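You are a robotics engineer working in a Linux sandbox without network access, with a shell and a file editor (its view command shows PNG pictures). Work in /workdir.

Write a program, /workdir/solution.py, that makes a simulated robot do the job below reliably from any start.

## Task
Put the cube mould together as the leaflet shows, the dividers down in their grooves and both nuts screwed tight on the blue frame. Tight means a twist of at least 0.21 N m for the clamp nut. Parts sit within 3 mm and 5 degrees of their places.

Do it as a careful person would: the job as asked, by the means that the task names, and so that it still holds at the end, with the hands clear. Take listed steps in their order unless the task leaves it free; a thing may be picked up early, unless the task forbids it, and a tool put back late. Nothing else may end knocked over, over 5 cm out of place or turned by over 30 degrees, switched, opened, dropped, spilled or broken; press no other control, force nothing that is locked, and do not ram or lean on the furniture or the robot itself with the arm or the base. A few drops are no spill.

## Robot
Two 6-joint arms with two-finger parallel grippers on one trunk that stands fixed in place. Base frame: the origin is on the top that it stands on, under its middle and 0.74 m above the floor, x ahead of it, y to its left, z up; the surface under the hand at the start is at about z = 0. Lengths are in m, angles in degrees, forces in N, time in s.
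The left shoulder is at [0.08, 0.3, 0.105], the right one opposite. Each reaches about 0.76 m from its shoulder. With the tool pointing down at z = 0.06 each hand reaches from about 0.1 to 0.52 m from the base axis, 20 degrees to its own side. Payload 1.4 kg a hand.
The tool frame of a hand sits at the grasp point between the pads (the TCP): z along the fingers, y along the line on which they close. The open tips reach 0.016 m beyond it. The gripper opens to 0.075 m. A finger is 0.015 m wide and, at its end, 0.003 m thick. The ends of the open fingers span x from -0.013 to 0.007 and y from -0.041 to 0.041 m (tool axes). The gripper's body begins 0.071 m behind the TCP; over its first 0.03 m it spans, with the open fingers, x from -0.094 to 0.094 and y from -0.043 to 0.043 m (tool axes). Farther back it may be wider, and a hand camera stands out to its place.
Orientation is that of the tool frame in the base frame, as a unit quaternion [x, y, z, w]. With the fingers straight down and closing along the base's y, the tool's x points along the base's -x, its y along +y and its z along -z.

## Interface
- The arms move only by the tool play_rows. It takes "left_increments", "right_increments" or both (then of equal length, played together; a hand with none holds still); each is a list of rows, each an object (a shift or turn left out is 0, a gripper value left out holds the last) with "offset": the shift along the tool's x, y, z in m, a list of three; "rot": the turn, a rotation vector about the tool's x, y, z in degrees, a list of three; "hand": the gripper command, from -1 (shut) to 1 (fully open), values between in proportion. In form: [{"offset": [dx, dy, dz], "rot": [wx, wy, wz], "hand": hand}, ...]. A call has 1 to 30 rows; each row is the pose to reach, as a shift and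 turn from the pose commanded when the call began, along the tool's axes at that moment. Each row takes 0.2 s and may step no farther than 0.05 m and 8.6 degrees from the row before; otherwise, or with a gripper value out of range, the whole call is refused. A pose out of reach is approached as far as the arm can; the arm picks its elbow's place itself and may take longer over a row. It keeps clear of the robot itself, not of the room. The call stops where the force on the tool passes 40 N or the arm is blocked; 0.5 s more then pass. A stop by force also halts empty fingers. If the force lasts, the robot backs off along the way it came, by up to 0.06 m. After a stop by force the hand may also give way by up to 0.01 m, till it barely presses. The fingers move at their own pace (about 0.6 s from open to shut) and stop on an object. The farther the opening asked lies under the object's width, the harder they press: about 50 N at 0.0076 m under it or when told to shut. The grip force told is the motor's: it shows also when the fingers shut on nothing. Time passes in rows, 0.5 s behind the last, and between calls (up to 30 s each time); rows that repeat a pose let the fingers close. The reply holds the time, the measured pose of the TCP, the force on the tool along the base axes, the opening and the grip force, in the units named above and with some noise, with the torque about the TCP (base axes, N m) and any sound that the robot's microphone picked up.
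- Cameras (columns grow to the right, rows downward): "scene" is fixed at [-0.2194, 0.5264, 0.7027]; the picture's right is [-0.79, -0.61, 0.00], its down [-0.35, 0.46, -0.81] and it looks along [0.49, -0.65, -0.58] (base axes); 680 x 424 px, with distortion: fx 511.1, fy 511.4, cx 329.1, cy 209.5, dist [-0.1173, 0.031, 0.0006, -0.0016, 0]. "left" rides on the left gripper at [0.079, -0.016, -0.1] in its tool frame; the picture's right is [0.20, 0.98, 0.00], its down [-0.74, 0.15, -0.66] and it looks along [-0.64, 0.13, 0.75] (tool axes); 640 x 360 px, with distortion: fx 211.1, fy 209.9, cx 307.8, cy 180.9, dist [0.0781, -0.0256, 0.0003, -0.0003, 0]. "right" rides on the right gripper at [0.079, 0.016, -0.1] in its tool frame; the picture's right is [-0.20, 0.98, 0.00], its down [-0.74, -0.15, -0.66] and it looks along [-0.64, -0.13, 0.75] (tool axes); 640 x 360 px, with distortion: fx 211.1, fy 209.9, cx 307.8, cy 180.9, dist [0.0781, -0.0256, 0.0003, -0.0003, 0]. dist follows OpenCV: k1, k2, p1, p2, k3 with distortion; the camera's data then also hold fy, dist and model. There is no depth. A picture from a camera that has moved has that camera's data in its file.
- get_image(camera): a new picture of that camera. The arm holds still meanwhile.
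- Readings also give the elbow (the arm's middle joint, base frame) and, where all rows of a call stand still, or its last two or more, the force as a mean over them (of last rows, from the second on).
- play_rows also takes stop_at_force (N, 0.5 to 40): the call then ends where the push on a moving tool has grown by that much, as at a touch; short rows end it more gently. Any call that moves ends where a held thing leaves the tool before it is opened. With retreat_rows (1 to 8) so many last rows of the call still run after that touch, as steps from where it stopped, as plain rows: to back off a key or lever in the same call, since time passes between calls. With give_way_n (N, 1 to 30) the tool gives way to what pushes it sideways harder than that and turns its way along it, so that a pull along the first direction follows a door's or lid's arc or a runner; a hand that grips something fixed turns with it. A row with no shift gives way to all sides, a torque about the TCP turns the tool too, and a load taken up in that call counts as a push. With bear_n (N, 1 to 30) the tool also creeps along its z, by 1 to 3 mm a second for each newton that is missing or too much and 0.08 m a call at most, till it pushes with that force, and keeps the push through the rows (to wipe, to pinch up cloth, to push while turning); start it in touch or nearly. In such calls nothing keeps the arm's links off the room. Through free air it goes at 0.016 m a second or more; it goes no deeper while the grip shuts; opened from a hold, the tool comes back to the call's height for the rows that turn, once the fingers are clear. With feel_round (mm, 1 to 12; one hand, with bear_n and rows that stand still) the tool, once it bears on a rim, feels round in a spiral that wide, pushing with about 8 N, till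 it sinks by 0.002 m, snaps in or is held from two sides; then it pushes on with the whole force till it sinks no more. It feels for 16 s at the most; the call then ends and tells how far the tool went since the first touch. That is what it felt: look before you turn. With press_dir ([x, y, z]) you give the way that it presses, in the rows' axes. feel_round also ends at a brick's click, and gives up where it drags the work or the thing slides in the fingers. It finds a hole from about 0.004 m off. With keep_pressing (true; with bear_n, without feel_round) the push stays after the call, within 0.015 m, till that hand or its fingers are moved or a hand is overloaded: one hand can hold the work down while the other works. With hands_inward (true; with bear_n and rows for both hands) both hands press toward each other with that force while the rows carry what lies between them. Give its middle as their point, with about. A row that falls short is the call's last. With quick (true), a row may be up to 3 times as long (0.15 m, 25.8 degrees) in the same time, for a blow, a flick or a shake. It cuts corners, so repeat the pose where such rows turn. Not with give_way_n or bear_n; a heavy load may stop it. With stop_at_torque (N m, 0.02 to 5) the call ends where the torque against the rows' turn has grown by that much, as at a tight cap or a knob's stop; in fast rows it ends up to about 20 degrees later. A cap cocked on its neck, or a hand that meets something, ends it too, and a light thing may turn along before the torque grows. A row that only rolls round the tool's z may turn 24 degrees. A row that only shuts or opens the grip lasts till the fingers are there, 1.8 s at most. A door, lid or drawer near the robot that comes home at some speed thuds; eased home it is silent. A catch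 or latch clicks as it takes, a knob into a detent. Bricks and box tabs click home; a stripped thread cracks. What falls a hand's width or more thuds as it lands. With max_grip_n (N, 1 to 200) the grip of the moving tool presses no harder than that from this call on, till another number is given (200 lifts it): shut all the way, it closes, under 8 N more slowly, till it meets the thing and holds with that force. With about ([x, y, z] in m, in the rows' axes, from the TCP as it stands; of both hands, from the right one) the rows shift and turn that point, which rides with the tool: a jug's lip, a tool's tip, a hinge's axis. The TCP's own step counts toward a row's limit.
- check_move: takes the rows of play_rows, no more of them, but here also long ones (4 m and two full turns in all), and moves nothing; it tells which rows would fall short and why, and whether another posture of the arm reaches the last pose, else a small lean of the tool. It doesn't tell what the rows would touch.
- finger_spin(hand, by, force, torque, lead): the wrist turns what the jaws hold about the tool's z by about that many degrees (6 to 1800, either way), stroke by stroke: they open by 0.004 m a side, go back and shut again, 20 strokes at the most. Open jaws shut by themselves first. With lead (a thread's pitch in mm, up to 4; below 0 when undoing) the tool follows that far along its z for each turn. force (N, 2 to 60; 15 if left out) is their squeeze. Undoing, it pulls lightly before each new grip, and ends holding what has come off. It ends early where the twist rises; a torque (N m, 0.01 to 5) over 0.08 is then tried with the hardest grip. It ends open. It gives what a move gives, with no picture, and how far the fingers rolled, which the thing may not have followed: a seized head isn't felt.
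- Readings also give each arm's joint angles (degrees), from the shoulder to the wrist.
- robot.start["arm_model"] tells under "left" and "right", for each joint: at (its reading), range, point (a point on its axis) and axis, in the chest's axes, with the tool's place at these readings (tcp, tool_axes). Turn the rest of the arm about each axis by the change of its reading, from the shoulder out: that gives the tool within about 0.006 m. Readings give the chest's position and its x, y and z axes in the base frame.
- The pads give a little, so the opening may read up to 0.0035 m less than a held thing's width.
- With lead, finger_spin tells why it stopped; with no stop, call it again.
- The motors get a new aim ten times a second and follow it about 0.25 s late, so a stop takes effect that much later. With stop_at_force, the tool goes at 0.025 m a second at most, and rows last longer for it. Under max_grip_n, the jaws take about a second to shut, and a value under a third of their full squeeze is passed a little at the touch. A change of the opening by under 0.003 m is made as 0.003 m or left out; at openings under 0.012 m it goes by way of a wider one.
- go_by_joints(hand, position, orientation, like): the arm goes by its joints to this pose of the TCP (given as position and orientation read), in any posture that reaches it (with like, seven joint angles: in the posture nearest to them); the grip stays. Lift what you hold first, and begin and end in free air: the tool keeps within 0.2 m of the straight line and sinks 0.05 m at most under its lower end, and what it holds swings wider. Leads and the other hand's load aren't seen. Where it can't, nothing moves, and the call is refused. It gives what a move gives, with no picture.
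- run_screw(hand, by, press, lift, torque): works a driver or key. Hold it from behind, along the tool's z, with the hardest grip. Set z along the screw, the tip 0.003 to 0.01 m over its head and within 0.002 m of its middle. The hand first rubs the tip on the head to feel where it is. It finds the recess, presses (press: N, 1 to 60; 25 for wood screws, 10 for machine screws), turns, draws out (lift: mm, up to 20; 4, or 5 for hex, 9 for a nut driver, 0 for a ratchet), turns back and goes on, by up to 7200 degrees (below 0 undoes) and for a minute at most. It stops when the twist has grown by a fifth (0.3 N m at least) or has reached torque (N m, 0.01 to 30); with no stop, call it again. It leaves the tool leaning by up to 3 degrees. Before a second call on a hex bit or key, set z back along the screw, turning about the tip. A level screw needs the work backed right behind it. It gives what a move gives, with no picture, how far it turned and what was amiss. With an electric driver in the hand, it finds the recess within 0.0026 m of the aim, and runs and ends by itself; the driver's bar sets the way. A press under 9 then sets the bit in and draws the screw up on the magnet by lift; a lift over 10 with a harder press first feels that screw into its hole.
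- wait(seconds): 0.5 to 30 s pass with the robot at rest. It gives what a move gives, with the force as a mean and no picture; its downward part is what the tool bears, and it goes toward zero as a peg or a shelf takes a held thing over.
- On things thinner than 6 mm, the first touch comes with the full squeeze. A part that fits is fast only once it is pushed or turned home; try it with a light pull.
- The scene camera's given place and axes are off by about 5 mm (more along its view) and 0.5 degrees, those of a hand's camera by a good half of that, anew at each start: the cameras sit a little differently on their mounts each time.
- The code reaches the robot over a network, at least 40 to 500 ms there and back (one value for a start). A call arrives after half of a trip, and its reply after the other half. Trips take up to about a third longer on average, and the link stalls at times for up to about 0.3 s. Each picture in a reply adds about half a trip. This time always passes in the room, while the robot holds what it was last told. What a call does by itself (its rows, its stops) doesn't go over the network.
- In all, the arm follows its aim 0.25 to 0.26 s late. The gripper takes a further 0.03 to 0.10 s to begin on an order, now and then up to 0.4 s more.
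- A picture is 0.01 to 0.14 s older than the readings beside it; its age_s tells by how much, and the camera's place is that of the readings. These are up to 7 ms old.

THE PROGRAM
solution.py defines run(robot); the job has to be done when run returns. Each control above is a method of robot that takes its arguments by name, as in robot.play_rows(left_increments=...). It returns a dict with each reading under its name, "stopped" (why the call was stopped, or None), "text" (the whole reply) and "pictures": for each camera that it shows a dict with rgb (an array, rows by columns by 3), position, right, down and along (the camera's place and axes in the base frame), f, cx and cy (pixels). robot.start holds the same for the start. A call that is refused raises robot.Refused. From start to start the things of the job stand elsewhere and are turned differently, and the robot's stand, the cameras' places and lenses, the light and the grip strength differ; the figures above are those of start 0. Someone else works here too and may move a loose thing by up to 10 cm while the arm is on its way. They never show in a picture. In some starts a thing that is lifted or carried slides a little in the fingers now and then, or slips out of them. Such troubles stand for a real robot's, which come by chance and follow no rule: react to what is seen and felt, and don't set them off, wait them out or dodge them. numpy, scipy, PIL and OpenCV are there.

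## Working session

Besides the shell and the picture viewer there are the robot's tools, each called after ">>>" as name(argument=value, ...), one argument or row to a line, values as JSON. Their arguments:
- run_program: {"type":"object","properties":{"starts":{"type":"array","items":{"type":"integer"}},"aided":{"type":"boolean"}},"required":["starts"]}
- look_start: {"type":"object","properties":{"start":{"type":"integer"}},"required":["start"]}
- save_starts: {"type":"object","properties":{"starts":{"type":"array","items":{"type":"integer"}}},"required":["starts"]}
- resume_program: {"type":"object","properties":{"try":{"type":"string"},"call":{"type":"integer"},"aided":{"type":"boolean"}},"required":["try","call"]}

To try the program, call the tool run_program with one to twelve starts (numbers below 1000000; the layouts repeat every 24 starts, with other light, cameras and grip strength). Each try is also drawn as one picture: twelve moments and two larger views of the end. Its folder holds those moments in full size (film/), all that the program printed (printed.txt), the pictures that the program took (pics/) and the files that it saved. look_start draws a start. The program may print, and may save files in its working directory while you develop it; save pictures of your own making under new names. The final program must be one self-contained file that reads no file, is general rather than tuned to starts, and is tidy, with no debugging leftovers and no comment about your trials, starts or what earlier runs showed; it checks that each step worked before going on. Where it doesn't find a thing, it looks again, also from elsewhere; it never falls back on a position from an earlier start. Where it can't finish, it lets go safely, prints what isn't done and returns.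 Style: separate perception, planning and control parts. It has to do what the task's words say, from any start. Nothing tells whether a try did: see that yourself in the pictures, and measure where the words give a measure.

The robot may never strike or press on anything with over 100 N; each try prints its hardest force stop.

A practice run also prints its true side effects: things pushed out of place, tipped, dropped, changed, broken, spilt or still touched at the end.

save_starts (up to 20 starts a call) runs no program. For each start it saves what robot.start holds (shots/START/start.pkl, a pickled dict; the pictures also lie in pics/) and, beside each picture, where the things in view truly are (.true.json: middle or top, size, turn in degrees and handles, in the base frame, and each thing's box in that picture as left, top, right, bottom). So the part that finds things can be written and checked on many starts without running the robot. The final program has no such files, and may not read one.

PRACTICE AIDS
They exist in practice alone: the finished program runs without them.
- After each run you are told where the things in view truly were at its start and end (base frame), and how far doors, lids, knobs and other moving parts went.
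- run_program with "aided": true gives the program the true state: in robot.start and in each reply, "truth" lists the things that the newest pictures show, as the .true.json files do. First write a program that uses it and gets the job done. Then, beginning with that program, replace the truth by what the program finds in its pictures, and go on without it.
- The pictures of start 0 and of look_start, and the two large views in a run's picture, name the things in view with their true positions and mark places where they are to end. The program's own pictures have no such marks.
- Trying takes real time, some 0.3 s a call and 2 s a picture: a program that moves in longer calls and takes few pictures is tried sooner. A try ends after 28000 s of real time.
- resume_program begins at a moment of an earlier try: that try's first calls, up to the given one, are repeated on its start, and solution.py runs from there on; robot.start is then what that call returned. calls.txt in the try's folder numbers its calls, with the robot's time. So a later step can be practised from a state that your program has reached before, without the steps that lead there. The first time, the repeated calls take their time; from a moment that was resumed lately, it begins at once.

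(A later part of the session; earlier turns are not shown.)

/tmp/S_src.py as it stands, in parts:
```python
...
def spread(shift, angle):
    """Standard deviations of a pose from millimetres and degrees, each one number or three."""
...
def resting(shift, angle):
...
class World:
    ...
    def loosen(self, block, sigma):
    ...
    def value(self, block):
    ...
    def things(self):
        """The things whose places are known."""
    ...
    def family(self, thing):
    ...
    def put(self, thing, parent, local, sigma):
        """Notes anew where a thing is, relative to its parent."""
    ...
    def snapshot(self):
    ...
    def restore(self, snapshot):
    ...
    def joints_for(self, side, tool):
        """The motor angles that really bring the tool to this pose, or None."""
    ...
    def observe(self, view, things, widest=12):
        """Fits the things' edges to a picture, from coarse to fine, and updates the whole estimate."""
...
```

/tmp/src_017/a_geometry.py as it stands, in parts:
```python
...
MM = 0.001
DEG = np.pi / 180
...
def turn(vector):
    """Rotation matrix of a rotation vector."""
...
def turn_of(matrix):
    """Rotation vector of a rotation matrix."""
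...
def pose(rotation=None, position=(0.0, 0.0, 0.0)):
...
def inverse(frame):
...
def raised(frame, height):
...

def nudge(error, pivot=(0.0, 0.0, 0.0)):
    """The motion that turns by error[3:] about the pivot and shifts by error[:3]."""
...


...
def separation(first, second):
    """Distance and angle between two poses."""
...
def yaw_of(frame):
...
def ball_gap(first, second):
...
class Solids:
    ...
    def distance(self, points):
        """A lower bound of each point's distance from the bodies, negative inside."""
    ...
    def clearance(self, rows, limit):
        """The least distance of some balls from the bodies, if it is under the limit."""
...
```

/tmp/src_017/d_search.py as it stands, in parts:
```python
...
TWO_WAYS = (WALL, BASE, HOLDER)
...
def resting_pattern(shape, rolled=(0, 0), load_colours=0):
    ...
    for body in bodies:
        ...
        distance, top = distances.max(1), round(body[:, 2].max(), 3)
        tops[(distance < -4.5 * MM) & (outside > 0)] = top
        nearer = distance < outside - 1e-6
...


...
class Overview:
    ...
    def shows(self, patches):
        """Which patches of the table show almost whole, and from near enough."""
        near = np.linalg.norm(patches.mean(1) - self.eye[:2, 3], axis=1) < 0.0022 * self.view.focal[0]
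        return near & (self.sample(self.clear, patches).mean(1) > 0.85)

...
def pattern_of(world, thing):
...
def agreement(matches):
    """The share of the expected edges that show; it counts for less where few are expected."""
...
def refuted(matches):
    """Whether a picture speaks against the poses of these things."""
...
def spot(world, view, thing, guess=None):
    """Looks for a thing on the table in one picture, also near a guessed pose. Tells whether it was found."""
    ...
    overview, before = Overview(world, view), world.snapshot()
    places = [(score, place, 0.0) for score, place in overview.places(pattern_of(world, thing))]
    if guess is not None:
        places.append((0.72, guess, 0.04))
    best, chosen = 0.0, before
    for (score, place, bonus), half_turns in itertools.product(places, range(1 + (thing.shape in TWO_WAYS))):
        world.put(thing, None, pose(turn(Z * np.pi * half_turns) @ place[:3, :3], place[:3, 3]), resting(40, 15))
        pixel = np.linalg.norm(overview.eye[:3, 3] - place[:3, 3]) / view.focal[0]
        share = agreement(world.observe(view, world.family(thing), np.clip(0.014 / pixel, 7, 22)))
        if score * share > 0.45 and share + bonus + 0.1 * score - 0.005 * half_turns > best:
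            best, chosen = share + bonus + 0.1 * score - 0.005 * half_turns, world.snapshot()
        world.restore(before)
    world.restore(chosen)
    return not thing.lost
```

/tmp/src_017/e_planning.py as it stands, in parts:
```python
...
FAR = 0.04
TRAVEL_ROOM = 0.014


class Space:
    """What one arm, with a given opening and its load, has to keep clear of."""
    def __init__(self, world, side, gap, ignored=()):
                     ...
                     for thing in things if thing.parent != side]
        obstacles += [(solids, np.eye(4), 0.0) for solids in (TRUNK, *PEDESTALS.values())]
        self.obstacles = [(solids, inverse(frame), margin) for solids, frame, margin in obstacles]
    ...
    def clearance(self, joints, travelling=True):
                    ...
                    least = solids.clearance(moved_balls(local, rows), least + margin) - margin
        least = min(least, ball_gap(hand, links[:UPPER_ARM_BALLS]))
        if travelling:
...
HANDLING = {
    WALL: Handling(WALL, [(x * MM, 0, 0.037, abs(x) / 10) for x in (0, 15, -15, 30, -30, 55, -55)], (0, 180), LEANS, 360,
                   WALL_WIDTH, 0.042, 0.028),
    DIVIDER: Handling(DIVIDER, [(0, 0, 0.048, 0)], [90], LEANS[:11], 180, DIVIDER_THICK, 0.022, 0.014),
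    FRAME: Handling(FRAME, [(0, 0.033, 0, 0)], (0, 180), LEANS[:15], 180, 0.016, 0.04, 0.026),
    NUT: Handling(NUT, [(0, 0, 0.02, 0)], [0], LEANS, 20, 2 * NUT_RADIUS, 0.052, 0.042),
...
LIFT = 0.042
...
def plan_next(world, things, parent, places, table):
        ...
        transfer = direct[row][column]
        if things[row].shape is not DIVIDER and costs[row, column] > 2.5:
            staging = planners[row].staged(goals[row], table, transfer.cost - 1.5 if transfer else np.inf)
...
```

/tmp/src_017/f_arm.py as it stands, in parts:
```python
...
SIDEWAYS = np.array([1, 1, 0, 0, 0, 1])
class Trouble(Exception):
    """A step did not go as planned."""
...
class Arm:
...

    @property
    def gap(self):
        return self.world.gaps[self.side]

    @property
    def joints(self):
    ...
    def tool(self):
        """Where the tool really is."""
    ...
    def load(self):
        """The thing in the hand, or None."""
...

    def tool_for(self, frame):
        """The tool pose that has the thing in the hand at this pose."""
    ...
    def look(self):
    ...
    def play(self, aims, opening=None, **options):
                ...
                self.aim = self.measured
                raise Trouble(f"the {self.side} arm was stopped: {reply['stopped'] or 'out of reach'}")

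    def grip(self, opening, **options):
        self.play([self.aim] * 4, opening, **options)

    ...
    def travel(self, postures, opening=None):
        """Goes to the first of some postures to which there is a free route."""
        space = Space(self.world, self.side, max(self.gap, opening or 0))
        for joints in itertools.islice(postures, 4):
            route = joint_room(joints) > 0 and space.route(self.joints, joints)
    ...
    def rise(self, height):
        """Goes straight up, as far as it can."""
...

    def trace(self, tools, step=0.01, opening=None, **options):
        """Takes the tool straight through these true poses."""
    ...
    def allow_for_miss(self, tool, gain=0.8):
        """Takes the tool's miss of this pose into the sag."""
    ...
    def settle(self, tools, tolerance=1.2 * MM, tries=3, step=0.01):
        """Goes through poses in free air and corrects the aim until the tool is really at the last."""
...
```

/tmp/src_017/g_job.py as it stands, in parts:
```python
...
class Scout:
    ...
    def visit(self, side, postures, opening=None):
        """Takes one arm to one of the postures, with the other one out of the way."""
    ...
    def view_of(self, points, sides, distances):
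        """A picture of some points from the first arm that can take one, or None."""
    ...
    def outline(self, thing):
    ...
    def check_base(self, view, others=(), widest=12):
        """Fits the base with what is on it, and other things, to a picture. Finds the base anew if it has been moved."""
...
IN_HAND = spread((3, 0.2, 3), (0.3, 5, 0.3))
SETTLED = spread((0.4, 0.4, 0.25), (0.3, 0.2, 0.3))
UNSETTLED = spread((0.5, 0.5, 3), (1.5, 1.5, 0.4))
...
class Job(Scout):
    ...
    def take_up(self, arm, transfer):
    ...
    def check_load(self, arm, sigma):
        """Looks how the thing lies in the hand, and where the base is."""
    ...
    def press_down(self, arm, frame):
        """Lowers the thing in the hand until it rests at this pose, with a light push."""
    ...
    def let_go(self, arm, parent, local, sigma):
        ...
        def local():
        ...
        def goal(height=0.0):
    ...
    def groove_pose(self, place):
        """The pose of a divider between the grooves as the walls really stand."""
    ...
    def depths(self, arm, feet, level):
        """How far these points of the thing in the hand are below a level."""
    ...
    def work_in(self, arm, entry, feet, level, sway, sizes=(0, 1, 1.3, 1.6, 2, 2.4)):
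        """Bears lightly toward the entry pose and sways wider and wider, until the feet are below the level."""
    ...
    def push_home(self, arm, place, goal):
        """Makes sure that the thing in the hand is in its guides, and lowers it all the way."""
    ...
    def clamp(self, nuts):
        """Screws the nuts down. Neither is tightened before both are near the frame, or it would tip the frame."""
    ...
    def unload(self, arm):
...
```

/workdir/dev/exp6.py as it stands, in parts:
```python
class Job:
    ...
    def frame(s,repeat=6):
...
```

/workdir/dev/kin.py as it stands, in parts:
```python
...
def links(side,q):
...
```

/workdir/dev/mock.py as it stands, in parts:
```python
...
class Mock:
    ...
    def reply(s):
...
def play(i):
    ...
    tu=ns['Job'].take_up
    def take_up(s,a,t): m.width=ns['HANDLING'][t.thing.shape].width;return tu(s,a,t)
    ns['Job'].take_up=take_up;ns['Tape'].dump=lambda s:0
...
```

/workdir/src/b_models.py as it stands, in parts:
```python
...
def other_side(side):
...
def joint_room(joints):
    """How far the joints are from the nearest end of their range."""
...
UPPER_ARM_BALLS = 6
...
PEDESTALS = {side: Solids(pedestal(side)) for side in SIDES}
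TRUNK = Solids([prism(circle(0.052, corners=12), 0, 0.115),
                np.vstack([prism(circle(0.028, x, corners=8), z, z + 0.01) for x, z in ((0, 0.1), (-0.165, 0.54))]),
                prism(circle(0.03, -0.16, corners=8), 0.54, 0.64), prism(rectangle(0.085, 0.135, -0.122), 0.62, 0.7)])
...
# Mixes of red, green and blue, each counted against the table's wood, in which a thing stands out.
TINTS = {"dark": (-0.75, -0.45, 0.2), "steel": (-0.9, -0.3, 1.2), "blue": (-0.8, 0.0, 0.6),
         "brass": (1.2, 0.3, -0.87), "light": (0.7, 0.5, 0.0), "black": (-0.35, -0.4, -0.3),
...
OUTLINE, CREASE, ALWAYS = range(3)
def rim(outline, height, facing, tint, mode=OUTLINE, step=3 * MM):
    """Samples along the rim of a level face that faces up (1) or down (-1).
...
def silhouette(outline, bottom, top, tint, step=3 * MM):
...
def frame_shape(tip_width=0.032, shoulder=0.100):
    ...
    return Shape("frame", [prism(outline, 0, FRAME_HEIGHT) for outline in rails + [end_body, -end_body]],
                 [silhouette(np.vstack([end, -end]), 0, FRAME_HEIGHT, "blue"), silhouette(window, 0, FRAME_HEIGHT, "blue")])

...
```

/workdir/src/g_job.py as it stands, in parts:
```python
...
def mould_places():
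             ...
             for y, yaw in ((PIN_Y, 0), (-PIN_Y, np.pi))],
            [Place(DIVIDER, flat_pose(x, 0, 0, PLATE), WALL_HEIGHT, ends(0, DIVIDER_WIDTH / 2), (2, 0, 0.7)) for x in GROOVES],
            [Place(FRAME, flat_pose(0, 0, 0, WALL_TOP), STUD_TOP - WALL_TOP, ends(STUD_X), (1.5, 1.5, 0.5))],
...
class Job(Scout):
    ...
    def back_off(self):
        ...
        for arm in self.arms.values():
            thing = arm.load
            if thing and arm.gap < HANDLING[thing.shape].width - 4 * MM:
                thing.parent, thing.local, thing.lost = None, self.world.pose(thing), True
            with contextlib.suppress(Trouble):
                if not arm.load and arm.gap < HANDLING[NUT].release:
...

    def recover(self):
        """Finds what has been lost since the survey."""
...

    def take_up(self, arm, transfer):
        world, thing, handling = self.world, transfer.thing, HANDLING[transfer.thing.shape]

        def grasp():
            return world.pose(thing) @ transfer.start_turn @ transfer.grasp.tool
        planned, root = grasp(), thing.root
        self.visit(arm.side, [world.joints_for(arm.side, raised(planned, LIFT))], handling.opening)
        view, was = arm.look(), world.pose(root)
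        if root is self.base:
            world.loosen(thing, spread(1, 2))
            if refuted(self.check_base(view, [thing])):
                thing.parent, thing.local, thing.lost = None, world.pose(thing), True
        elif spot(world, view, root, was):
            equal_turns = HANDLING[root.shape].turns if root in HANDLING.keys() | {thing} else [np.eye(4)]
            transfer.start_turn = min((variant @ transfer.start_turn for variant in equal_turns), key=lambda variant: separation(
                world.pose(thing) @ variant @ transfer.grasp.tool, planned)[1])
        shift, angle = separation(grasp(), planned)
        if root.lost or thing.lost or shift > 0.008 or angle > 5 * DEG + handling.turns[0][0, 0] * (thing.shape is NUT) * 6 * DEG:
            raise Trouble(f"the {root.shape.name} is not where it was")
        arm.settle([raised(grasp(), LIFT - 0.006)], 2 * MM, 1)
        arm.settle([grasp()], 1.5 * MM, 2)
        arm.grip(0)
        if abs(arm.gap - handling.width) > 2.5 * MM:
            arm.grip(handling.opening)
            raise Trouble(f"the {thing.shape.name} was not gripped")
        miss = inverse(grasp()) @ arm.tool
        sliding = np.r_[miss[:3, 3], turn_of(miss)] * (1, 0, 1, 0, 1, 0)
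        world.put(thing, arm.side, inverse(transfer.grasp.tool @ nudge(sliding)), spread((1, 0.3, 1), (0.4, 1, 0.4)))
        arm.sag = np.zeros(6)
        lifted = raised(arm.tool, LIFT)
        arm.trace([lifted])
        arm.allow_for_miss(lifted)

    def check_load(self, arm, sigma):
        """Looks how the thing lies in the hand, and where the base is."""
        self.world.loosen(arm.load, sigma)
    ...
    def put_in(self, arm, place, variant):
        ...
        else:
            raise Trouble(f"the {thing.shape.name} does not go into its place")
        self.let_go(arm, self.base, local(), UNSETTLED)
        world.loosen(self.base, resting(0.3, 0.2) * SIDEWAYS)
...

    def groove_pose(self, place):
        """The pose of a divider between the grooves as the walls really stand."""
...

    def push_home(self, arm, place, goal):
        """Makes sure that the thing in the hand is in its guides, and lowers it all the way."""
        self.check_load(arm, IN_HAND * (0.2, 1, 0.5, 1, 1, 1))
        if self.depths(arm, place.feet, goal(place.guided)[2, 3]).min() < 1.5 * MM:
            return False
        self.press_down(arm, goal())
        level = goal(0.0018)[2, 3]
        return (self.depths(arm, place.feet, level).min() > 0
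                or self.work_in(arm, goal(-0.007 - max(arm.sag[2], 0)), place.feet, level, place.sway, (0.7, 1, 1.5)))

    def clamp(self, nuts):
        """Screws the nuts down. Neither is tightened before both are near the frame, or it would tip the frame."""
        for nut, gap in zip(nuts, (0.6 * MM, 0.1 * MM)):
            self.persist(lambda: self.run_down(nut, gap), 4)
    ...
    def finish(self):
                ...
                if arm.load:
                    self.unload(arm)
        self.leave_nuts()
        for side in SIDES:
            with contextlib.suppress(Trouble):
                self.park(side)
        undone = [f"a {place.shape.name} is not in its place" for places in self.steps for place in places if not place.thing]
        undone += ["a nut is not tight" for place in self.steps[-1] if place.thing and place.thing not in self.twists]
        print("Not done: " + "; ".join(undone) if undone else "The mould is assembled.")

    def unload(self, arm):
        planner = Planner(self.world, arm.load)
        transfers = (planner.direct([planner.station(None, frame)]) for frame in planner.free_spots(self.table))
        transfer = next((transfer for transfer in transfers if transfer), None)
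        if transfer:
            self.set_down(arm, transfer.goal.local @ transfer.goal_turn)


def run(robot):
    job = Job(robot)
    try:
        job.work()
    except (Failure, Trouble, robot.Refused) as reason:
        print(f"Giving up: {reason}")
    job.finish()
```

```bash
cd /workdir; export OMP_NUM_THREADS=1; python3 - <<'EOF'
def sub(p,*pairs):
    s=open(p).read()
    for a,b in pairs:
        assert s.count(a)==1,(p,a,s.count(a))
        s=s.replace(a,b)
    open(p,'w').write(s)
sub('src/b_models.py',
('"blue": (-0.8, 0.0, 0.6)','"blue": (-0.95, -0.1, 0.75)'),
('''[silhouette(np.vstack([end, -end]), 0, FRAME_HEIGHT, "blue"), silhouette(window, 0, FRAME_HEIGHT, "blue")])''',
 '''[rim(outline, FRAME_HEIGHT, 1, "blue", CREASE) for outline in (np.vstack([end, -end]), window)])'''))
sub('src/d_search.py',
('''    places = [(score, place, 0.0) for score, place in overview.places(pattern_of(world, thing))]
    if guess is not None:
        places.append((0.72, guess, 0.04))
    best, chosen = 0.0, before
    for (score, place, bonus), half_turns in itertools.product(places, range(1 + (thing.shape in TWO_WAYS))):
        world.put(thing, None, pose(turn(Z * np.pi * half_turns) @ place[:3, :3], place[:3, 3]), resting(40, 15))
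        pixel = np.linalg.norm(overview.eye[:3, 3] - place[:3, 3]) / view.focal[0]
        share = agreement(world.observe(view, world.family(thing), np.clip(0.014 / pixel, 7, 22)))
        if score * share > 0.45 and share + bonus + 0.1 * score - 0.005 * half_turns > best:
            best, chosen = share + bonus + 0.1 * score - 0.005 * half_turns, world.snapshot()
        world.restore(before)
''','''    places = [(score, place, 0.0) for score, place in overview.places(pattern_of(world, thing))]
    if guess is not None:
        period = DEG if thing.shape is NUT else 2 * np.pi if thing.shape is LEAFLET else np.pi
        places = [(score, spun(place, period * round((yaw_of(guess) - yaw_of(place)) / period)), bonus)
                  for score, place, bonus in places] + [(0.72, guess, 0.04)]
    best, chosen = 0.0, before
    for (score, place, bonus), half_turns in itertools.product(places, range(1 + (thing.shape in TWO_WAYS))):
        world.put(thing, None, spun(place, np.pi * half_turns), resting(40, 0.1 if thing.shape is NUT else 15))
        pixel = np.linalg.norm(overview.eye[:3, 3] - place[:3, 3]) / view.focal[0]
        share = agreement(world.observe(view, world.family(thing), np.clip(0.014 / pixel, 7, 22)))
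        merit = share + bonus + 0.1 * score - 0.02 * half_turns
        if score * share > 0.45 and merit > best:
            best, chosen = merit, world.snapshot()
        world.restore(before)
'''),
('''        tops[(distance < -4.5 * MM) & (outside > 0)] = top''','''        tops[(distance < max(-4.5 * MM, 0.6 * distance.min())) & (outside > 0)] = top'''),
('''        near = np.linalg.norm(patches.mean(1)''','''        if not len(patches):
            return np.zeros(0, bool)
        near = np.linalg.norm(patches.mean(1)'''))
sub('src/a_geometry.py',
('''def nudge(''','''def spun(frame, angle):
    """The frame turned about the upright through its origin."""
    return pose(turn(Z * angle) @ frame[:3, :3], frame[:3, 3])


def nudge('''))
sub('src/e_planning.py',
('''        obstacles += [(solids, np.eye(4), 0.0) for solids in (TRUNK, *PEDESTALS.values())]''','''        obstacles += [(solids, np.eye(4), SELF_ROOM) for solids in (TRUNK, *PEDESTALS.values())]'''),
('''ball_gap(hand, links[:UPPER_ARM_BALLS]))''','''ball_gap(hand, links[:UPPER_ARM_BALLS]) - SELF_ROOM)'''),
('''TRAVEL_ROOM = 0.014
''','''TRAVEL_ROOM = 0.014
SELF_ROOM = 0.006
'''),
('''        if things[row].shape is not DIVIDER and costs[row, column] > 2.5:''','''        if costs[row, column] > 2.5 and (things[row].shape is not DIVIDER or not transfer):'''))
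sub('src/f_arm.py',
('''                raise Trouble(f"the {self.side} arm was stopped: {reply['stopped'] or 'out of reach'}")
''','''                raise Trouble(f"the {self.side} arm was stopped: {reply['stopped'] or 'out of reach'}")
            if self.load_gone:
                raise Trouble(f"the {self.load.shape.name} is no longer in the hand")
'''),
('''    def tool_for(self, frame):''','''    @property
    def load_gone(self):
        return self.load is not None and self.gap < HANDLING[self.load.shape].width - 4 * MM

    def tool_for(self, frame):'''),
('''        space = Space(self.world, self.side, max(self.gap, opening or 0))
''','''        self.get_clear()
        space = Space(self.world, self.side, max(self.gap, opening or 0))
'''),
('''    def trace(self, tools''','''    def get_clear(self):
        """Goes straight up until neither the hand nor its load is close to anything, if that helps."""
        space = Space(self.world, self.side, self.gap)
        for height in np.arange(0, 0.09, 0.01):
            joints = self.world.joints_for(self.side, raised(self.tool, height))
            if joint_room(joints) > DEG and space.clearance(joints) > 5 * MM:
                if height:
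                    self.rise(height + 0.004)
                return

    def trace(self, tools'''))
s=open('src/g_job.py').read()
a=s.index('    def take_up(');b=s.index('    def check_load(')
s=s[:a]+'''    def take_up(self, arm, transfer):
        """Makes sure where a thing is, grips it and lifts it."""
        world, thing, handling = self.world, transfer.thing, HANDLING[transfer.thing.shape]

        def grasp():
            return world.pose(thing) @ transfer.start_turn @ transfer.grasp.tool
        planned, root = grasp(), thing.root
        self.visit(arm.side, [world.joints_for(arm.side, raised(planned, LIFT))], handling.opening)
        if root is self.base:
            world.loosen(thing, spread(1, 2))
            if refuted(self.check_base(arm.look(), [thing])):
                self.lose(thing)
        else:
            spot(world, arm.look(), root, world.pose(root))
        shift, angle = separation(grasp(), planned)
        if root.lost or thing.lost or shift > 0.008 or angle > 5 * DEG:
            raise Trouble(f"the {root.shape.name} is not where it was")
        arm.settle([raised(grasp(), LIFT - 0.006)], 2 * MM, 1)
        arm.trace([raised(grasp(), 0.004)])
        if arm.tool[2, 3] > grasp()[2, 3] + 0.012:
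            raise Trouble(f"the fingers do not get round the {thing.shape.name}")
        arm.settle([grasp()], 1.5 * MM, 2)
        arm.grip(0)
        if abs(arm.gap - handling.width) > 2.5 * MM:
            arm.grip(handling.opening)
            raise Trouble(f"the {thing.shape.name} was not gripped")
        miss = inverse(grasp()) @ arm.tool
        sliding = np.r_[miss[:3, 3], turn_of(miss)] * (1, 0, 1, 0, 1, 0)
        world.put(thing, arm.side, inverse(transfer.grasp.tool @ nudge(sliding)), spread((1, 0.3, 1), (0.4, 1, 0.4)))
        arm.sag = np.zeros(6)
        lifted = raised(arm.tool, LIFT)
        arm.trace([lifted])
        arm.allow_for_miss(lifted)

'''+s[b:]
a=s.index('        else:\n            raise Trouble(f"the {thing.shape.name} does not go');b=s.index('    def groove_pose(')
s=s[:a]+'''        else:
            self.unload(arm)
            raise Trouble(f"the {thing.shape.name} does not go into its place")
        self.let_go(arm, self.base, local(), UNSETTLED)
        world.loosen(self.base, resting(0.3, 0.2) * SIDEWAYS)
        view = arm.look()
        if not self.sits(thing, view):
            view = self.view_of(self.outline(thing), (arm.side, other_side(arm.side)), (0.13, 0.22))
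            if not view or not self.sits(thing, view):
                self.check_base(view or arm.look(), [thing])
                raise Trouble(f"the {thing.shape.name} does not sit in its place")
        world.put(thing, self.base, thing.local, SETTLED)
        self.check_base(view)
        place.thing = thing

    def sits(self, thing, view):
        """Whether a picture shows a thing level and at the height that it should have."""
        before = self.world.snapshot()
        matches = self.check_base(view, [thing])
        miss = self.world.value(thing)
        self.world.restore(before)
        return not refuted(matches) and -4 * MM < miss[2] < 2.5 * MM and np.linalg.norm(miss[3:5]) < 3 * DEG

'''+s[b:]
a=s.index('    def push_home(');b=s.index('    def clamp(')
s=s[:a]+'''    def push_home(self, arm, place, goal):
        """Makes sure that the thing in the hand is in its guides, and lowers it bit by bit all the way."""
        self.check_load(arm, IN_HAND * (0.2, 1, 0.5, 1, 1, 1))
        if self.depths(arm, place.feet, goal(place.guided)[2, 3]).min() < 1.5 * MM:
            return False
        middle = [place.feet.mean(0)]
        while (height := -self.depths(arm, middle, goal()[2, 3])[0]) > 0.006:
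            if not self.work_in(arm, goal(height - 0.01), middle, goal(height - 0.003)[2, 3], place.sway, (0, 0.6, 1, 1.4)):
                return False
        self.press_down(arm, goal())
        return True

'''+s[b:]
open('src/g_job.py','w').write(s)
sub('src/g_job.py',
('''            thing = arm.load
            if thing and arm.gap < HANDLING[thing.shape].width - 4 * MM:
                thing.parent, thing.local, thing.lost = None, self.world.pose(thing), True
''','''            if arm.load_gone:
                self.lose(arm.load)
'''),
('''    def recover(self):''','''    def lose(self, thing):
        """Notes that a thing is no longer known to be where it was."""
        thing.parent, thing.local, thing.lost = None, self.world.pose(thing), True

    def recover(self):'''),
('(2, 0, 0.7)) for x','(2, 1.2, 0.7)) for x'))
EOF
grep -n "def wrap" -A2 src/a_geometry.py; grep -n "wrap(" src/*.py; dev/mk.sh; (python3 dev/mock.py 0 1 2 3 4 5 6 7 8 9 10 11 > /tmp/o1 2>&1 & python3 dev/mock.py 12 13 14 15 16 17 18 19 20 21 22 23 > /tmp/o2 2>&1; wait); cat /tmp/o1 /tmp/o2 | paste - - | cut -c1-150
```

```text
106:def wrap(angle, period=2 * np.pi):
107-    return (angle + period / 2) % period - period / 2
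108-
src/a_geometry.py:106:def wrap(angle, period=2 * np.pi):
0: [510] The mould is assembled.	   rows 3920 [510] cpu 29
1: [514] The mould is assembled.	   rows 3894 [514] cpu 21
2: [523] The mould is assembled.	   rows 3962 [523] cpu 42
3: [580] The mould is assembled.	   rows 4143 [580] cpu 27
4: [508] The mould is assembled.	   rows 4037 [508] cpu 30
5: [514] The mould is assembled.	   rows 3902 [514] cpu 27
6: [501] The mould is assembled.	   rows 3837 [501] cpu 29
7: [505] The mould is assembled.	   rows 3971 [505] cpu 30
8: [496] The mould is assembled.	   rows 3842 [496] cpu 29
9: [505] The mould is assembled.	   rows 4012 [505] cpu 25
10: [504] The mould is assembled.	   rows 3993 [504] cpu 30
11: [510] The mould is assembled.	   rows 4065 [510] cpu 38
12: [513] The mould is assembled.	   rows 3908 [513] cpu 21
13: [501] The mould is assembled.	   rows 3846 [501] cpu 38
14: [524] The mould is assembled.	   rows 4062 [524] cpu 30
15: [511] The mould is assembled.	   rows 4054 [511] cpu 26
16: [506] The mould is assembled.	   rows 4046 [506] cpu 23
17: [504] The mould is assembled.	   rows 3988 [504] cpu 25
18: [507] The mould is assembled.	   rows 4005 [507] cpu 27
19: [540] The mould is assembled.	   rows 4052 [540] cpu 30
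20: [507] The mould is assembled.	   rows 3979 [507] cpu 28
21: [524] The mould is assembled.	   rows 3959 [524] cpu 34
22: [498] The mould is assembled.	   rows 3784 [498] cpu 25
23: [519] The mould is assembled.	   rows 3953 [519] cpu 32
```

>>> run_program(
  starts=[60,61,62,63,64,65,66,67,68,69,70,71],
  aided=true,
)

```text
start 60: the program ran to its end; ended at 1346 s after 636 calls; force stops 0; side effects: none; picture: runs/018_start60/film.png
truly, at the start (base frame, m): mould base middle [0.292, -0.292, 0.047], turned 145.0 degrees; grooved wall middle [0.437, 0.154, 0.025], turned 25.0 degrees; grooved wall middle [0.127, -0.005, 0.025], turned -90.0 degrees; mould divider middle [0.193, -0.473, 0.035], turned -80.0 degrees; mould divider middle [0.201, -0.516, 0.035], turned -80.0 degrees; mould divider middle [0.208, -0.559, 0.035], turned -80.0 degrees; mould divider middle [0.216, -0.603, 0.035], turned -80.0 degrees; filling frame middle [0.348, -0.646, 0.006], turned -104.0 degrees; clamp nut middle [0.335, -0.069, 0.008], turned -19.0 degrees; clamp nut middle [0.101, -0.174, 0.008], turned 20.0 degrees; leaflet middle [0.598, -0.192, 0.133], turned -93.0 degrees; divider holder middle [0.205, -0.538, 0.011], turned -80.0 degrees
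truly, at the end (base frame, m): mould base middle [0.292, -0.292, 0.047], turned 145.0 degrees; grooved wall middle [0.311, -0.266, 0.037], turned -35.0 degrees; grooved wall middle [0.273, -0.319, 0.037], turned 145.0 degrees; mould divider middle [0.361, -0.341, 0.037], turned -35.0 degrees; mould divider middle [0.315, -0.308, 0.037], turned -36.0 degrees; mould divider middle [0.269, -0.276, 0.037], turned -35.0 degrees; filling frame middle [0.292, -0.293, 0.068], turned -35.0 degrees; clamp nut middle [0.39, -0.362, 0.082], turned 36.0 degrees; clamp nut middle [0.194, -0.223, 0.082], turned -30.0 degrees; divider holder middle [0.204, -0.537, 0.011], turned -80.0 degrees
[208] Trouble: the divider does not sit in its place
[636] The mould is assembled.

start 61: the program ran to its end; ended at 438 s after 255 calls; force stops 0; side effects: cm frame is still touched; picture: runs/018_start61/film.png
truly, at the start (base frame, m): mould base middle [0.336, -0.172, 0.047], turned -49.0 degrees; grooved wall middle [0.173, 0.064, 0.025], turned 144.0 degrees; grooved wall middle [0.182, -0.181, 0.025], turned 141.0 degrees; mould divider middle [0.397, -0.432, 0.035], turned -51.0 degrees; mould divider middle [0.425, -0.466, 0.035], turned -51.0 degrees; mould divider middle [0.452, -0.501, 0.035], turned -51.0 degrees; mould divider middle [0.48, -0.535, 0.035], turned -51.0 degrees; filling frame middle [0.642, -0.377, 0.006], turned 14.0 degrees; clamp nut middle [0.388, -0.037, 0.008], turned -75.0 degrees; clamp nut middle [0.517, -0.172, 0.008], turned -2.0 degrees; leaflet middle [0.533, 0.038, 0.133], turned -45.0 degrees; divider holder middle [0.438, -0.483, 0.011], turned -51.0 degrees
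truly, at the end (base frame, m): mould base middle [0.336, -0.172, 0.047], turned -49.0 degrees; grooved wall middle [0.36, -0.15, 0.037], turned -49.0 degrees; grooved wall middle [0.311, -0.194, 0.037], turned 131.0 degrees; mould divider middle [0.28, -0.109, 0.037], turned -48.0 degrees; mould divider middle [0.317, -0.151, 0.037], turned -48.0 degrees; mould divider middle [0.391, -0.236, 0.037], turned -48.0 degrees; mould divider middle [0.354, -0.193, 0.037], turned -48.0 degrees; filling frame middle [0.124, -0.523, 0.21], turned -72.0 degrees; clamp nut middle [0.388, -0.037, 0.008], turned -75.0 degrees; clamp nut middle [0.517, -0.172, 0.008], turned -2.0 degrees; divider holder middle [0.44, -0.485, 0.011], turned -51.0 degrees
[213] Trouble: the frame is not where it was
[235] Trouble: the right arm was stopped: out of reach
[238] Trouble: the right arm was stopped: out of reach
[241] Trouble: the right arm was stopped: out of reach
[244] Trouble: the right arm was stopped: out of reach
[247] Trouble: the right arm was stopped: out of reach
[250] Trouble: the right arm was stopped: out of reach
[253] Trouble: the right arm was stopped: out of reach
[253] Giving up: the right arm was stopped: out of reach
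[255] Not done: a frame is not in its place; a nut is not in its place; a nut is not in its place

start 62: the program ran to its end; ended at 1480 s after 625 calls; force stops 0; side effects: none; picture: runs/018_start62/film.png
truly, at the start (base frame, m): mould base middle [0.339, -0.03, 0.047], turned -90.0 degrees; grooved wall middle [0.423, 0.313, 0.025], turned -127.0 degrees; grooved wall middle [0.138, -0.036, 0.025], turned 88.0 degrees; mould divider middle [0.241, -0.238, 0.035], turned -87.0 degrees; mould divider middle [0.244, -0.282, 0.035], turned -87.0 degrees; mould divider middle [0.246, -0.326, 0.035], turned -87.0 degrees; mould divider middle [0.248, -0.37, 0.035], turned -87.0 degrees; filling frame middle [0.498, -0.428, 0.006], turned -31.0 degrees; clamp nut middle [0.326, 0.176, 0.008], turned 15.0 degrees; clamp nut middle [0.377, -0.229, 0.008], turned 151.0 degrees; divider holder middle [0.245, -0.304, 0.011], turned -87.0 degrees; leaflet middle [0.588, -0.057, 0.133], turned -90.0 degrees
truly, at the end (base frame, m): mould base middle [0.34, -0.029, 0.047], turned -90.0 degrees; grooved wall middle [0.373, -0.03, 0.037], turned -90.0 degrees; grooved wall middle [0.306, -0.029, 0.037], turned 90.0 degrees; mould divider middle [0.34, -0.058, 0.037], turned -90.0 degrees; mould divider middle [0.34, -0.113, 0.037], turned -90.0 degrees; mould divider middle [0.34, -0.001, 0.037], turned -90.0 degrees; mould divider middle [0.339, 0.055, 0.037], turned -91.0 degrees; filling frame middle [0.339, -0.03, 0.068], turned 90.0 degrees; clamp nut middle [0.34, 0.091, 0.082], turned 39.0 degrees; clamp nut middle [0.339, -0.149, 0.082], turned -169.0 degrees; divider holder middle [0.245, -0.304, 0.011], turned -87.0 degrees
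[105] Trouble: the holder is not where it was
[170] Trouble: the divider does not sit in its place
[625] The mould is assembled.

start 63: the program ran to its end; ended at 824 s after 352 calls; force stops 0; side effects: cm divider3 is still touched; picture: runs/018_start63/film.png
truly, at the start (base frame, m): mould base middle [0.348, -0.046, 0.047], turned 71.0 degrees; grooved wall middle [0.378, 0.343, 0.025], turned -173.0 degrees; grooved wall middle [0.05, 0.098, 0.025], turned -172.0 degrees; mould divider middle [0.247, -0.309, 0.035], turned -89.0 degrees; mould divider middle [0.248, -0.353, 0.035], turned -89.0 degrees; mould divider middle [0.249, -0.397, 0.035], turned -89.0 degrees; filling frame middle [0.386, -0.367, 0.006], turned 93.0 degrees; clamp nut middle [0.462, 0.202, 0.008], turned 171.0 degrees; clamp nut middle [0.192, -0.173, 0.008], turned -149.0 degrees; divider holder middle [0.247, -0.331, 0.011], turned -89.0 degrees; leaflet middle [0.592, -0.046, 0.133], turned -90.0 degrees
truly, at the end (base frame, m): mould base middle [0.348, -0.046, 0.047], turned 71.0 degrees; grooved wall middle [0.317, -0.035, 0.037], turned 71.0 degrees; grooved wall middle [0.38, -0.057, 0.037], turned -109.0 degrees; mould divider middle [0.358, -0.02, 0.037], turned -110.0 degrees; mould divider middle [0.321, -0.126, 0.037], turned -110.0 degrees; mould divider middle [0.339, -0.072, 0.037], turned -109.0 degrees; mould divider middle [0.127, -0.472, 0.162], turned -162.0 degrees; filling frame middle [0.386, -0.367, 0.006], turned 93.0 degrees; clamp nut middle [0.462, 0.202, 0.008], turned 171.0 degrees; clamp nut middle [0.192, -0.173, 0.008], turned -149.0 degrees; divider holder middle [0.248, -0.331, 0.011], turned -89.0 degrees
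[98] Trouble: the wall is not where it was
[326] Trouble: the divider does not lie in the hand as it did
[329] Trouble: the divider does not lie in the hand as it did
[332] Trouble: the divider does not lie in the hand as it did
[335] Trouble: the divider does not lie in the hand as it did
[338] Trouble: the divider does not lie in the hand as it did
[341] Trouble: the divider does not lie in the hand as it did
[344] Trouble: the divider does not lie in the hand as it did
[347] Trouble: the divider does not lie in the hand as it did
[348] Giving up: the divider does not lie in the hand as it did
[352] Not done: a divider is not in its place; a frame is not in its place; a nut is not in its place; a nut is not in its place

start 64: the program ran to its end; ended at 1376 s after 602 calls; force stops 0; side effects: none; picture: runs/018_start64/film.png
truly, at the start (base frame, m): mould base middle [0.29, -0.07, 0.047], turned 81.0 degrees; grooved wall middle [0.132, -0.029, 0.025], turned 119.0 degrees; grooved wall middle [0.218, 0.337, 0.025], turned 121.0 degrees; mould divider middle [0.319, -0.297, 0.035], turned -119.0 degrees; mould divider middle [0.297, -0.336, 0.035], turned -119.0 degrees; mould divider middle [0.276, -0.374, 0.035], turned -119.0 degrees; mould divider middle [0.254, -0.413, 0.035], turned -119.0 degrees; filling frame middle [0.441, -0.281, 0.006], turned -87.0 degrees; clamp nut middle [0.371, 0.185, 0.008], turned -24.0 degrees; clamp nut middle [0.292, 0.139, 0.008], turned -118.0 degrees; divider holder middle [0.286, -0.355, 0.011], turned -119.0 degrees; leaflet middle [0.604, -0.05, 0.133], turned -90.0 degrees
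truly, at the end (base frame, m): mould base middle [0.289, -0.07, 0.047], turned 80.0 degrees; grooved wall middle [0.257, -0.064, 0.037], turned 81.0 degrees; grooved wall middle [0.322, -0.076, 0.037], turned -100.0 degrees; mould divider middle [0.285, -0.098, 0.037], turned -101.0 degrees; mould divider middle [0.294, -0.042, 0.037], turned -100.0 degrees; mould divider middle [0.303, 0.013, 0.037], turned -101.0 degrees; filling frame middle [0.289, -0.071, 0.068], turned -100.0 degrees; clamp nut middle [0.309, 0.048, 0.082], turned -5.0 degrees; clamp nut middle [0.27, -0.188, 0.082], turned -129.0 degrees; divider holder middle [0.286, -0.355, 0.011], turned -119.0 degrees
[602] The mould is assembled.

start 65: the program ran to its end; ended at 1729 s after 780 calls; force stops 0; side effects: none; picture: runs/018_start65/film.png
truly, at the start (base frame, m): mould base middle [0.241, -0.12, 0.047], turned 161.0 degrees; grooved wall middle [0.388, 0.213, 0.025], turned 70.0 degrees; grooved wall middle [0.215, 0.289, 0.025], turned 103.0 degrees; mould divider middle [0.237, -0.269, 0.035], turned -99.0 degrees; mould divider middle [0.23, -0.313, 0.035], turned -99.0 degrees; mould divider middle [0.223, -0.356, 0.035], turned -99.0 degrees; filling frame middle [0.461, -0.39, 0.006], turned 174.0 degrees; clamp nut middle [0.353, 0.047, 0.008], turned -42.0 degrees; clamp nut middle [0.23, 0.074, 0.008], turned 164.0 degrees; divider holder middle [0.226, -0.335, 0.011], turned -99.0 degrees; leaflet middle [0.557, -0.074, 0.133], turned -91.0 degrees
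truly, at the end (base frame, m): mould base middle [0.241, -0.12, 0.047], turned 161.0 degrees; grooved wall middle [0.252, -0.088, 0.037], turned -19.0 degrees; grooved wall middle [0.23, -0.151, 0.037], turned 161.0 degrees; mould divider middle [0.215, -0.11, 0.037], turned -19.0 degrees; mould divider middle [0.32, -0.148, 0.037], turned -19.0 degrees; mould divider middle [0.267, -0.129, 0.037], turned -19.0 degrees; filling frame middle [0.241, -0.12, 0.068], turned 161.0 degrees; clamp nut middle [0.128, -0.081, 0.082], turned -101.0 degrees; clamp nut middle [0.355, -0.159, 0.082], turned 85.0 degrees; divider holder middle [0.226, -0.335, 0.011], turned -99.0 degrees
[120] Trouble: the divider does not sit in its place
[154] Trouble: the divider does not sit in its place
[231] Trouble: the divider does not sit in its place
[780] The mould is assembled.

start 66: the program ran to its end; ended at 1358 s after 563 calls; force stops 0; side effects: none; picture: runs/018_start66/film.png
truly, at the start (base frame, m): mould base middle [0.28, -0.089, 0.047], turned -105.0 degrees; grooved wall middle [0.147, 0.126, 0.025], turned -172.0 degrees; grooved wall middle [0.455, 0.188, 0.025], turned -2.0 degrees; mould divider middle [0.194, -0.363, 0.035], turned -107.0 degrees; mould divider middle [0.181, -0.405, 0.035], turned -107.0 degrees; mould divider middle [0.169, -0.447, 0.035], turned -107.0 degrees; mould divider middle [0.156, -0.49, 0.035], turned -107.0 degrees; filling frame middle [0.404, -0.47, 0.006], turned -21.0 degrees; clamp nut middle [0.408, -0.228, 0.008], turned 21.0 degrees; clamp nut middle [0.415, 0.108, 0.008], turned 127.0 degrees; divider holder middle [0.175, -0.426, 0.011], turned -107.0 degrees
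truly, at the end (base frame, m): mould base middle [0.28, -0.089, 0.047], turned -105.0 degrees; grooved wall middle [0.248, -0.081, 0.037], turned 75.0 degrees; grooved wall middle [0.312, -0.098, 0.037], turned -105.0 degrees; mould divider middle [0.303, -0.008, 0.037], turned 75.0 degrees; mould divider middle [0.288, -0.062, 0.037], turned -106.0 degrees; mould divider middle [0.273, -0.116, 0.037], turned -106.0 degrees; filling frame middle [0.28, -0.089, 0.068], turned 75.0 degrees; clamp nut middle [0.248, -0.205, 0.082], turned 3.0 degrees; clamp nut middle [0.312, 0.027, 0.082], turned 79.0 degrees; divider holder middle [0.175, -0.426, 0.011], turned -107.0 degrees
[563] The mould is assembled.

start 67: the program ran to its end; ended at 1499 s after 726 calls; force stops 0; side effects: none; picture: runs/018_start67/film.png
truly, at the start (base frame, m): mould base middle [0.281, -0.268, 0.047], turned -160.0 degrees; grooved wall middle [0.383, 0.139, 0.025], turned -98.0 degrees; grooved wall middle [0.189, 0.023, 0.025], turned -97.0 degrees; mould divider middle [0.231, -0.449, 0.035], turned -117.0 degrees; mould divider middle [0.211, -0.488, 0.035], turned -117.0 degrees; mould divider middle [0.19, -0.527, 0.035], turned -117.0 degrees; mould divider middle [0.17, -0.566, 0.035], turned -117.0 degrees; filling frame middle [0.394, -0.562, 0.006], turned -109.0 degrees; clamp nut middle [0.351, -0.056, 0.008], turned -129.0 degrees; clamp nut middle [0.467, -0.294, 0.008], turned -154.0 degrees; divider holder middle [0.201, -0.508, 0.011], turned -117.0 degrees
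truly, at the end (base frame, m): mould base middle [0.281, -0.268, 0.047], turned -160.0 degrees; grooved wall middle [0.27, -0.236, 0.037], turned 20.0 degrees; grooved wall middle [0.292, -0.299, 0.037], turned -160.0 degrees; mould divider middle [0.308, -0.259, 0.037], turned 19.0 degrees; mould divider middle [0.255, -0.278, 0.037], turned 20.0 degrees; filling frame middle [0.281, -0.268, 0.068], turned 19.0 degrees; clamp nut middle [0.394, -0.227, 0.082], turned -50.0 degrees; clamp nut middle [0.168, -0.308, 0.082], turned -164.0 degrees; divider holder middle [0.201, -0.507, 0.011], turned -117.0 degrees
[726] The mould is assembled.

start 68: the program ran to its end; ended at 2097 s after 1028 calls; force stops 0; side effects: cm divider1 is still touched; picture: runs/018_start68/film.png
truly, at the start (base frame, m): mould base middle [0.183, -0.035, 0.047], turned -90.0 degrees; grooved wall middle [0.38, 0.22, 0.025], turned -84.0 degrees; grooved wall middle [0.23, 0.23, 0.025], turned 18.0 degrees; mould divider middle [0.242, -0.25, 0.035], turned -96.0 degrees; mould divider middle [0.237, -0.293, 0.035], turned -96.0 degrees; mould divider middle [0.233, -0.337, 0.035], turned -96.0 degrees; mould divider middle [0.228, -0.381, 0.035], turned -96.0 degrees; filling frame middle [0.354, -0.223, 0.006], turned -87.0 degrees; clamp nut middle [0.339, 0.038, 0.008], turned 18.0 degrees; clamp nut middle [0.465, 0.318, 0.008], turned -126.0 degrees; divider holder middle [0.235, -0.315, 0.011], turned -96.0 degrees; leaflet middle [0.548, 0.016, 0.133], turned -92.0 degrees
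truly, at the end (base frame, m): mould base middle [0.183, -0.035, 0.047], turned -90.0 degrees; grooved wall middle [0.15, -0.035, 0.037], turned 90.0 degrees; grooved wall middle [0.216, -0.035, 0.037], turned -90.0 degrees; mould divider middle [0.11, -0.504, 0.164], turned -166.0 degrees; filling frame middle [0.354, -0.223, 0.006], turned -87.0 degrees; clamp nut middle [0.339, 0.038, 0.008], turned 18.0 degrees; clamp nut middle [0.465, 0.318, 0.008], turned -126.0 degrees; divider holder middle [0.235, -0.315, 0.011], turned -96.0 degrees
[255] Trouble: the divider does not lie in the hand as it did
[359] Trouble: the divider does not lie in the hand as it did
[492] Trouble: the divider does not lie in the hand as it did
[564] Trouble: the divider does not lie in the hand as it did
[636] Trouble: the divider does not lie in the hand as it did
[714] Trouble: the divider does not lie in the hand as it did
[793] Trouble: the divider does not lie in the hand as it did
[868] Trouble: the divider does not lie in the hand as it did
[948] Trouble: the divider does not lie in the hand as it did
[1023] Trouble: the divider does not lie in the hand as it did
[1024] Giving up: the divider does not lie in the hand as it did
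[1028] Not done: a divider is not in its place; a frame is not in its place; a nut is not in its place; a nut is not in its place

start 69: the program ran to its end; ended at 564 s after 311 calls; force stops 0; side effects: none; picture: runs/018_start69/film.png
truly, at the start (base frame, m): mould base middle [0.288, -0.202, 0.047], turned -10.0 degrees; grooved wall middle [0.27, 0.242, 0.025], turned 80.0 degrees; grooved wall middle [0.117, 0.008, 0.025], turned -105.0 degrees; mould divider middle [0.235, -0.35, 0.035], turned -85.0 degrees; mould divider middle [0.238, -0.393, 0.035], turned -85.0 degrees; mould divider middle [0.242, -0.437, 0.035], turned -85.0 degrees; mould divider middle [0.245, -0.481, 0.035], turned -85.0 degrees; filling frame middle [0.447, -0.478, 0.006], turned 177.0 degrees; clamp nut middle [0.13, 0.238, 0.008], turned -20.0 degrees; clamp nut middle [0.4, 0.241, 0.008], turned 22.0 degrees; divider holder middle [0.24, -0.415, 0.011], turned -85.0 degrees
truly, at the end (base frame, m): mould base middle [0.288, -0.202, 0.047], turned -10.0 degrees; grooved wall middle [0.294, -0.17, 0.037], turned -10.0 degrees; grooved wall middle [0.283, -0.235, 0.037], turned 170.0 degrees; mould divider middle [0.316, -0.207, 0.037], turned -10.0 degrees; mould divider middle [0.371, -0.217, 0.037], turned -10.0 degrees; filling frame middle [0.289, -0.202, 0.068], turned 170.0 degrees; clamp nut middle [0.355, 0.113, 0.008], turned 15.0 degrees; clamp nut middle [0.4, 0.241, 0.008], turned 22.0 degrees; divider holder middle [0.24, -0.417, 0.011], turned -85.0 degrees
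[47] Trouble: the wall is not where it was
[56] Trouble: the wall is not where it was
[292] Trouble: the left arm was stopped: out of reach
[293] Trouble: the left arm was stopped: out of reach
[294] Trouble: the left arm was stopped: out of reach
[295] Trouble: the left arm was stopped: out of reach
[296] Trouble: the left arm was stopped: out of reach
[297] Trouble: the left arm was stopped: out of reach
[298] Trouble: the left arm was stopped: out of reach
[299] Trouble: the left arm was stopped: out of reach
[299] Giving up: the left arm was stopped: out of reach
[311] Not done: a nut is not in its place; a nut is not in its place

start 70: the program ran to its end; ended at 1349 s after 562 calls; force stops 0; side effects: none; picture: runs/018_start70/film.png
truly, at the start (base frame, m): mould base middle [0.383, -0.26, 0.047], turned 91.0 degrees; grooved wall middle [0.355, 0.107, 0.025], turned 103.0 degrees; grooved wall middle [0.119, 0.084, 0.025], turned 78.0 degrees; mould divider middle [0.229, -0.388, 0.035], turned -92.0 degrees; mould divider middle [0.228, -0.432, 0.035], turned -92.0 degrees; mould divider middle [0.226, -0.476, 0.035], turned -92.0 degrees; mould divider middle [0.225, -0.52, 0.035], turned -92.0 degrees; filling frame middle [0.533, -0.52, 0.006], turned -157.0 degrees; clamp nut middle [0.274, -0.026, 0.008], turned 74.0 degrees; clamp nut middle [0.172, -0.151, 0.008], turned -121.0 degrees; divider holder middle [0.227, -0.454, 0.011], turned -92.0 degrees; leaflet middle [0.585, -0.107, 0.133], turned -85.0 degrees
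truly, at the end (base frame, m): mould base middle [0.383, -0.26, 0.047], turned 91.0 degrees; grooved wall middle [0.416, -0.259, 0.037], turned -89.0 degrees; grooved wall middle [0.35, -0.26, 0.037], turned 91.0 degrees; mould divider middle [0.382, -0.232, 0.037], turned -89.0 degrees; mould divider middle [0.381, -0.176, 0.037], turned -90.0 degrees; mould divider middle [0.384, -0.288, 0.037], turned -90.0 degrees; mould divider middle [0.385, -0.344, 0.037], turned -89.0 degrees; filling frame middle [0.383, -0.26, 0.068], turned -89.0 degrees; clamp nut middle [0.38, -0.14, 0.082], turned 165.0 degrees; clamp nut middle [0.386, -0.38, 0.082], turned -81.0 degrees; divider holder middle [0.227, -0.455, 0.011], turned -92.0 degrees
[562] The mould is assembled.

start 71: the program ran to its end; ended at 920 s after 396 calls; force stops 1, the hardest at 40 N; side effects: cm wall0 is still touched; cm base is still touched; picture: runs/018_start71/film.png
truly, at the start (base frame, m): mould base middle [0.297, -0.093, 0.047], turned -94.0 degrees; grooved wall middle [0.413, 0.283, 0.025], turned -135.0 degrees; grooved wall middle [0.162, -0.097, 0.025], turned 87.0 degrees; mould divider middle [0.2, -0.328, 0.035], turned -67.0 degrees; mould divider middle [0.217, -0.368, 0.035], turned -67.0 degrees; mould divider middle [0.234, -0.409, 0.035], turned -67.0 degrees; mould divider middle [0.252, -0.449, 0.035], turned -67.0 degrees; filling frame middle [0.437, -0.36, 0.006], turned -95.0 degrees; clamp nut middle [0.42, 0.034, 0.008], turned 173.0 degrees; clamp nut middle [0.417, -0.018, 0.008], turned 163.0 degrees; divider holder middle [0.226, -0.388, 0.011], turned -67.0 degrees; leaflet middle [0.606, -0.096, 0.133], turned -90.0 degrees
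truly, at the end (base frame, m): mould base middle [0.196, 0.316, 0.047], turned 115.0 degrees; grooved wall middle [0.166, 0.436, 0.057], turned -110.0 degrees; grooved wall middle [0.182, -0.225, 0.013], turned 80.0 degrees; mould divider middle [0.204, -0.363, 0.035], turned -66.0 degrees; mould divider middle [0.222, -0.403, 0.035], turned -66.0 degrees; mould divider middle [0.24, -0.443, 0.035], turned -66.0 degrees; mould divider middle [0.258, -0.483, 0.035], turned -66.0 degrees; filling frame middle [0.437, -0.36, 0.006], turned -95.0 degrees; clamp nut middle [0.474, 0.386, 0.008], turned -150.0 degrees; clamp nut middle [0.554, 0.327, 0.008], turned 157.0 degrees; divider holder middle [0.229, -0.42, 0.011], turned -66.0 degrees
[61] Trouble: the right arm was stopped: stopped in row 6 (right hand): the held thing left the tool; the commanded pose is now the measured one
[376] Trouble: the left arm was stopped: stopped in row 2 (left hand): the force on the tool passed its limit at 40 N (the readings are from after the stop); the commanded pose is now the measured one
[383] Trouble: the left arm was stopped: out of reach
[385] Trouble: the left arm was stopped: out of reach
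[387] Trouble: the left arm was stopped: out of reach
[389] Trouble: the left arm was stopped: out of reach
[391] Trouble: the left arm was stopped: out of reach
[393] Trouble: the left arm was stopped: out of reach
[394] Giving up: the left arm was stopped: out of reach
[396]  "solution.py", line 2012, in leave_nuts
    arm.rise(0.03)
    ~~~~~~~~^^^^^^
  File "solution.py", line 1505, in rise
    self.trace([tool for tool in tools if joint_room(self.world.joints_for(self.side, tool)) > DEG][:1])
    ~~~~~~~~~~^^^^^^^^^^^^^^^^^^^^^^^^^^^^^^^^^^^^^^^^^^^^^^^^^^^^^^^^^^^^^^^^^^^^^^^^^^^^^^^^^^^^^^^^^^
  File "solution.py", line 1521, in trace
    self.play(aims + (aims[-1:] or [self.aim]), opening, **options)
    ~~~~~~~~~^^^^^^^^^^^^^^^^^^^^^^^^^^^^^^^^^^^^^^^^^^^^^^^^^^^^^^
  File "solution.py", line 1460, in play
    raise Trouble(f"the {self.side} arm was stopped: {reply['stopped'] or 'out of reach'}")
<run_path>.Trouble: the left arm was stopped: out of reach
```

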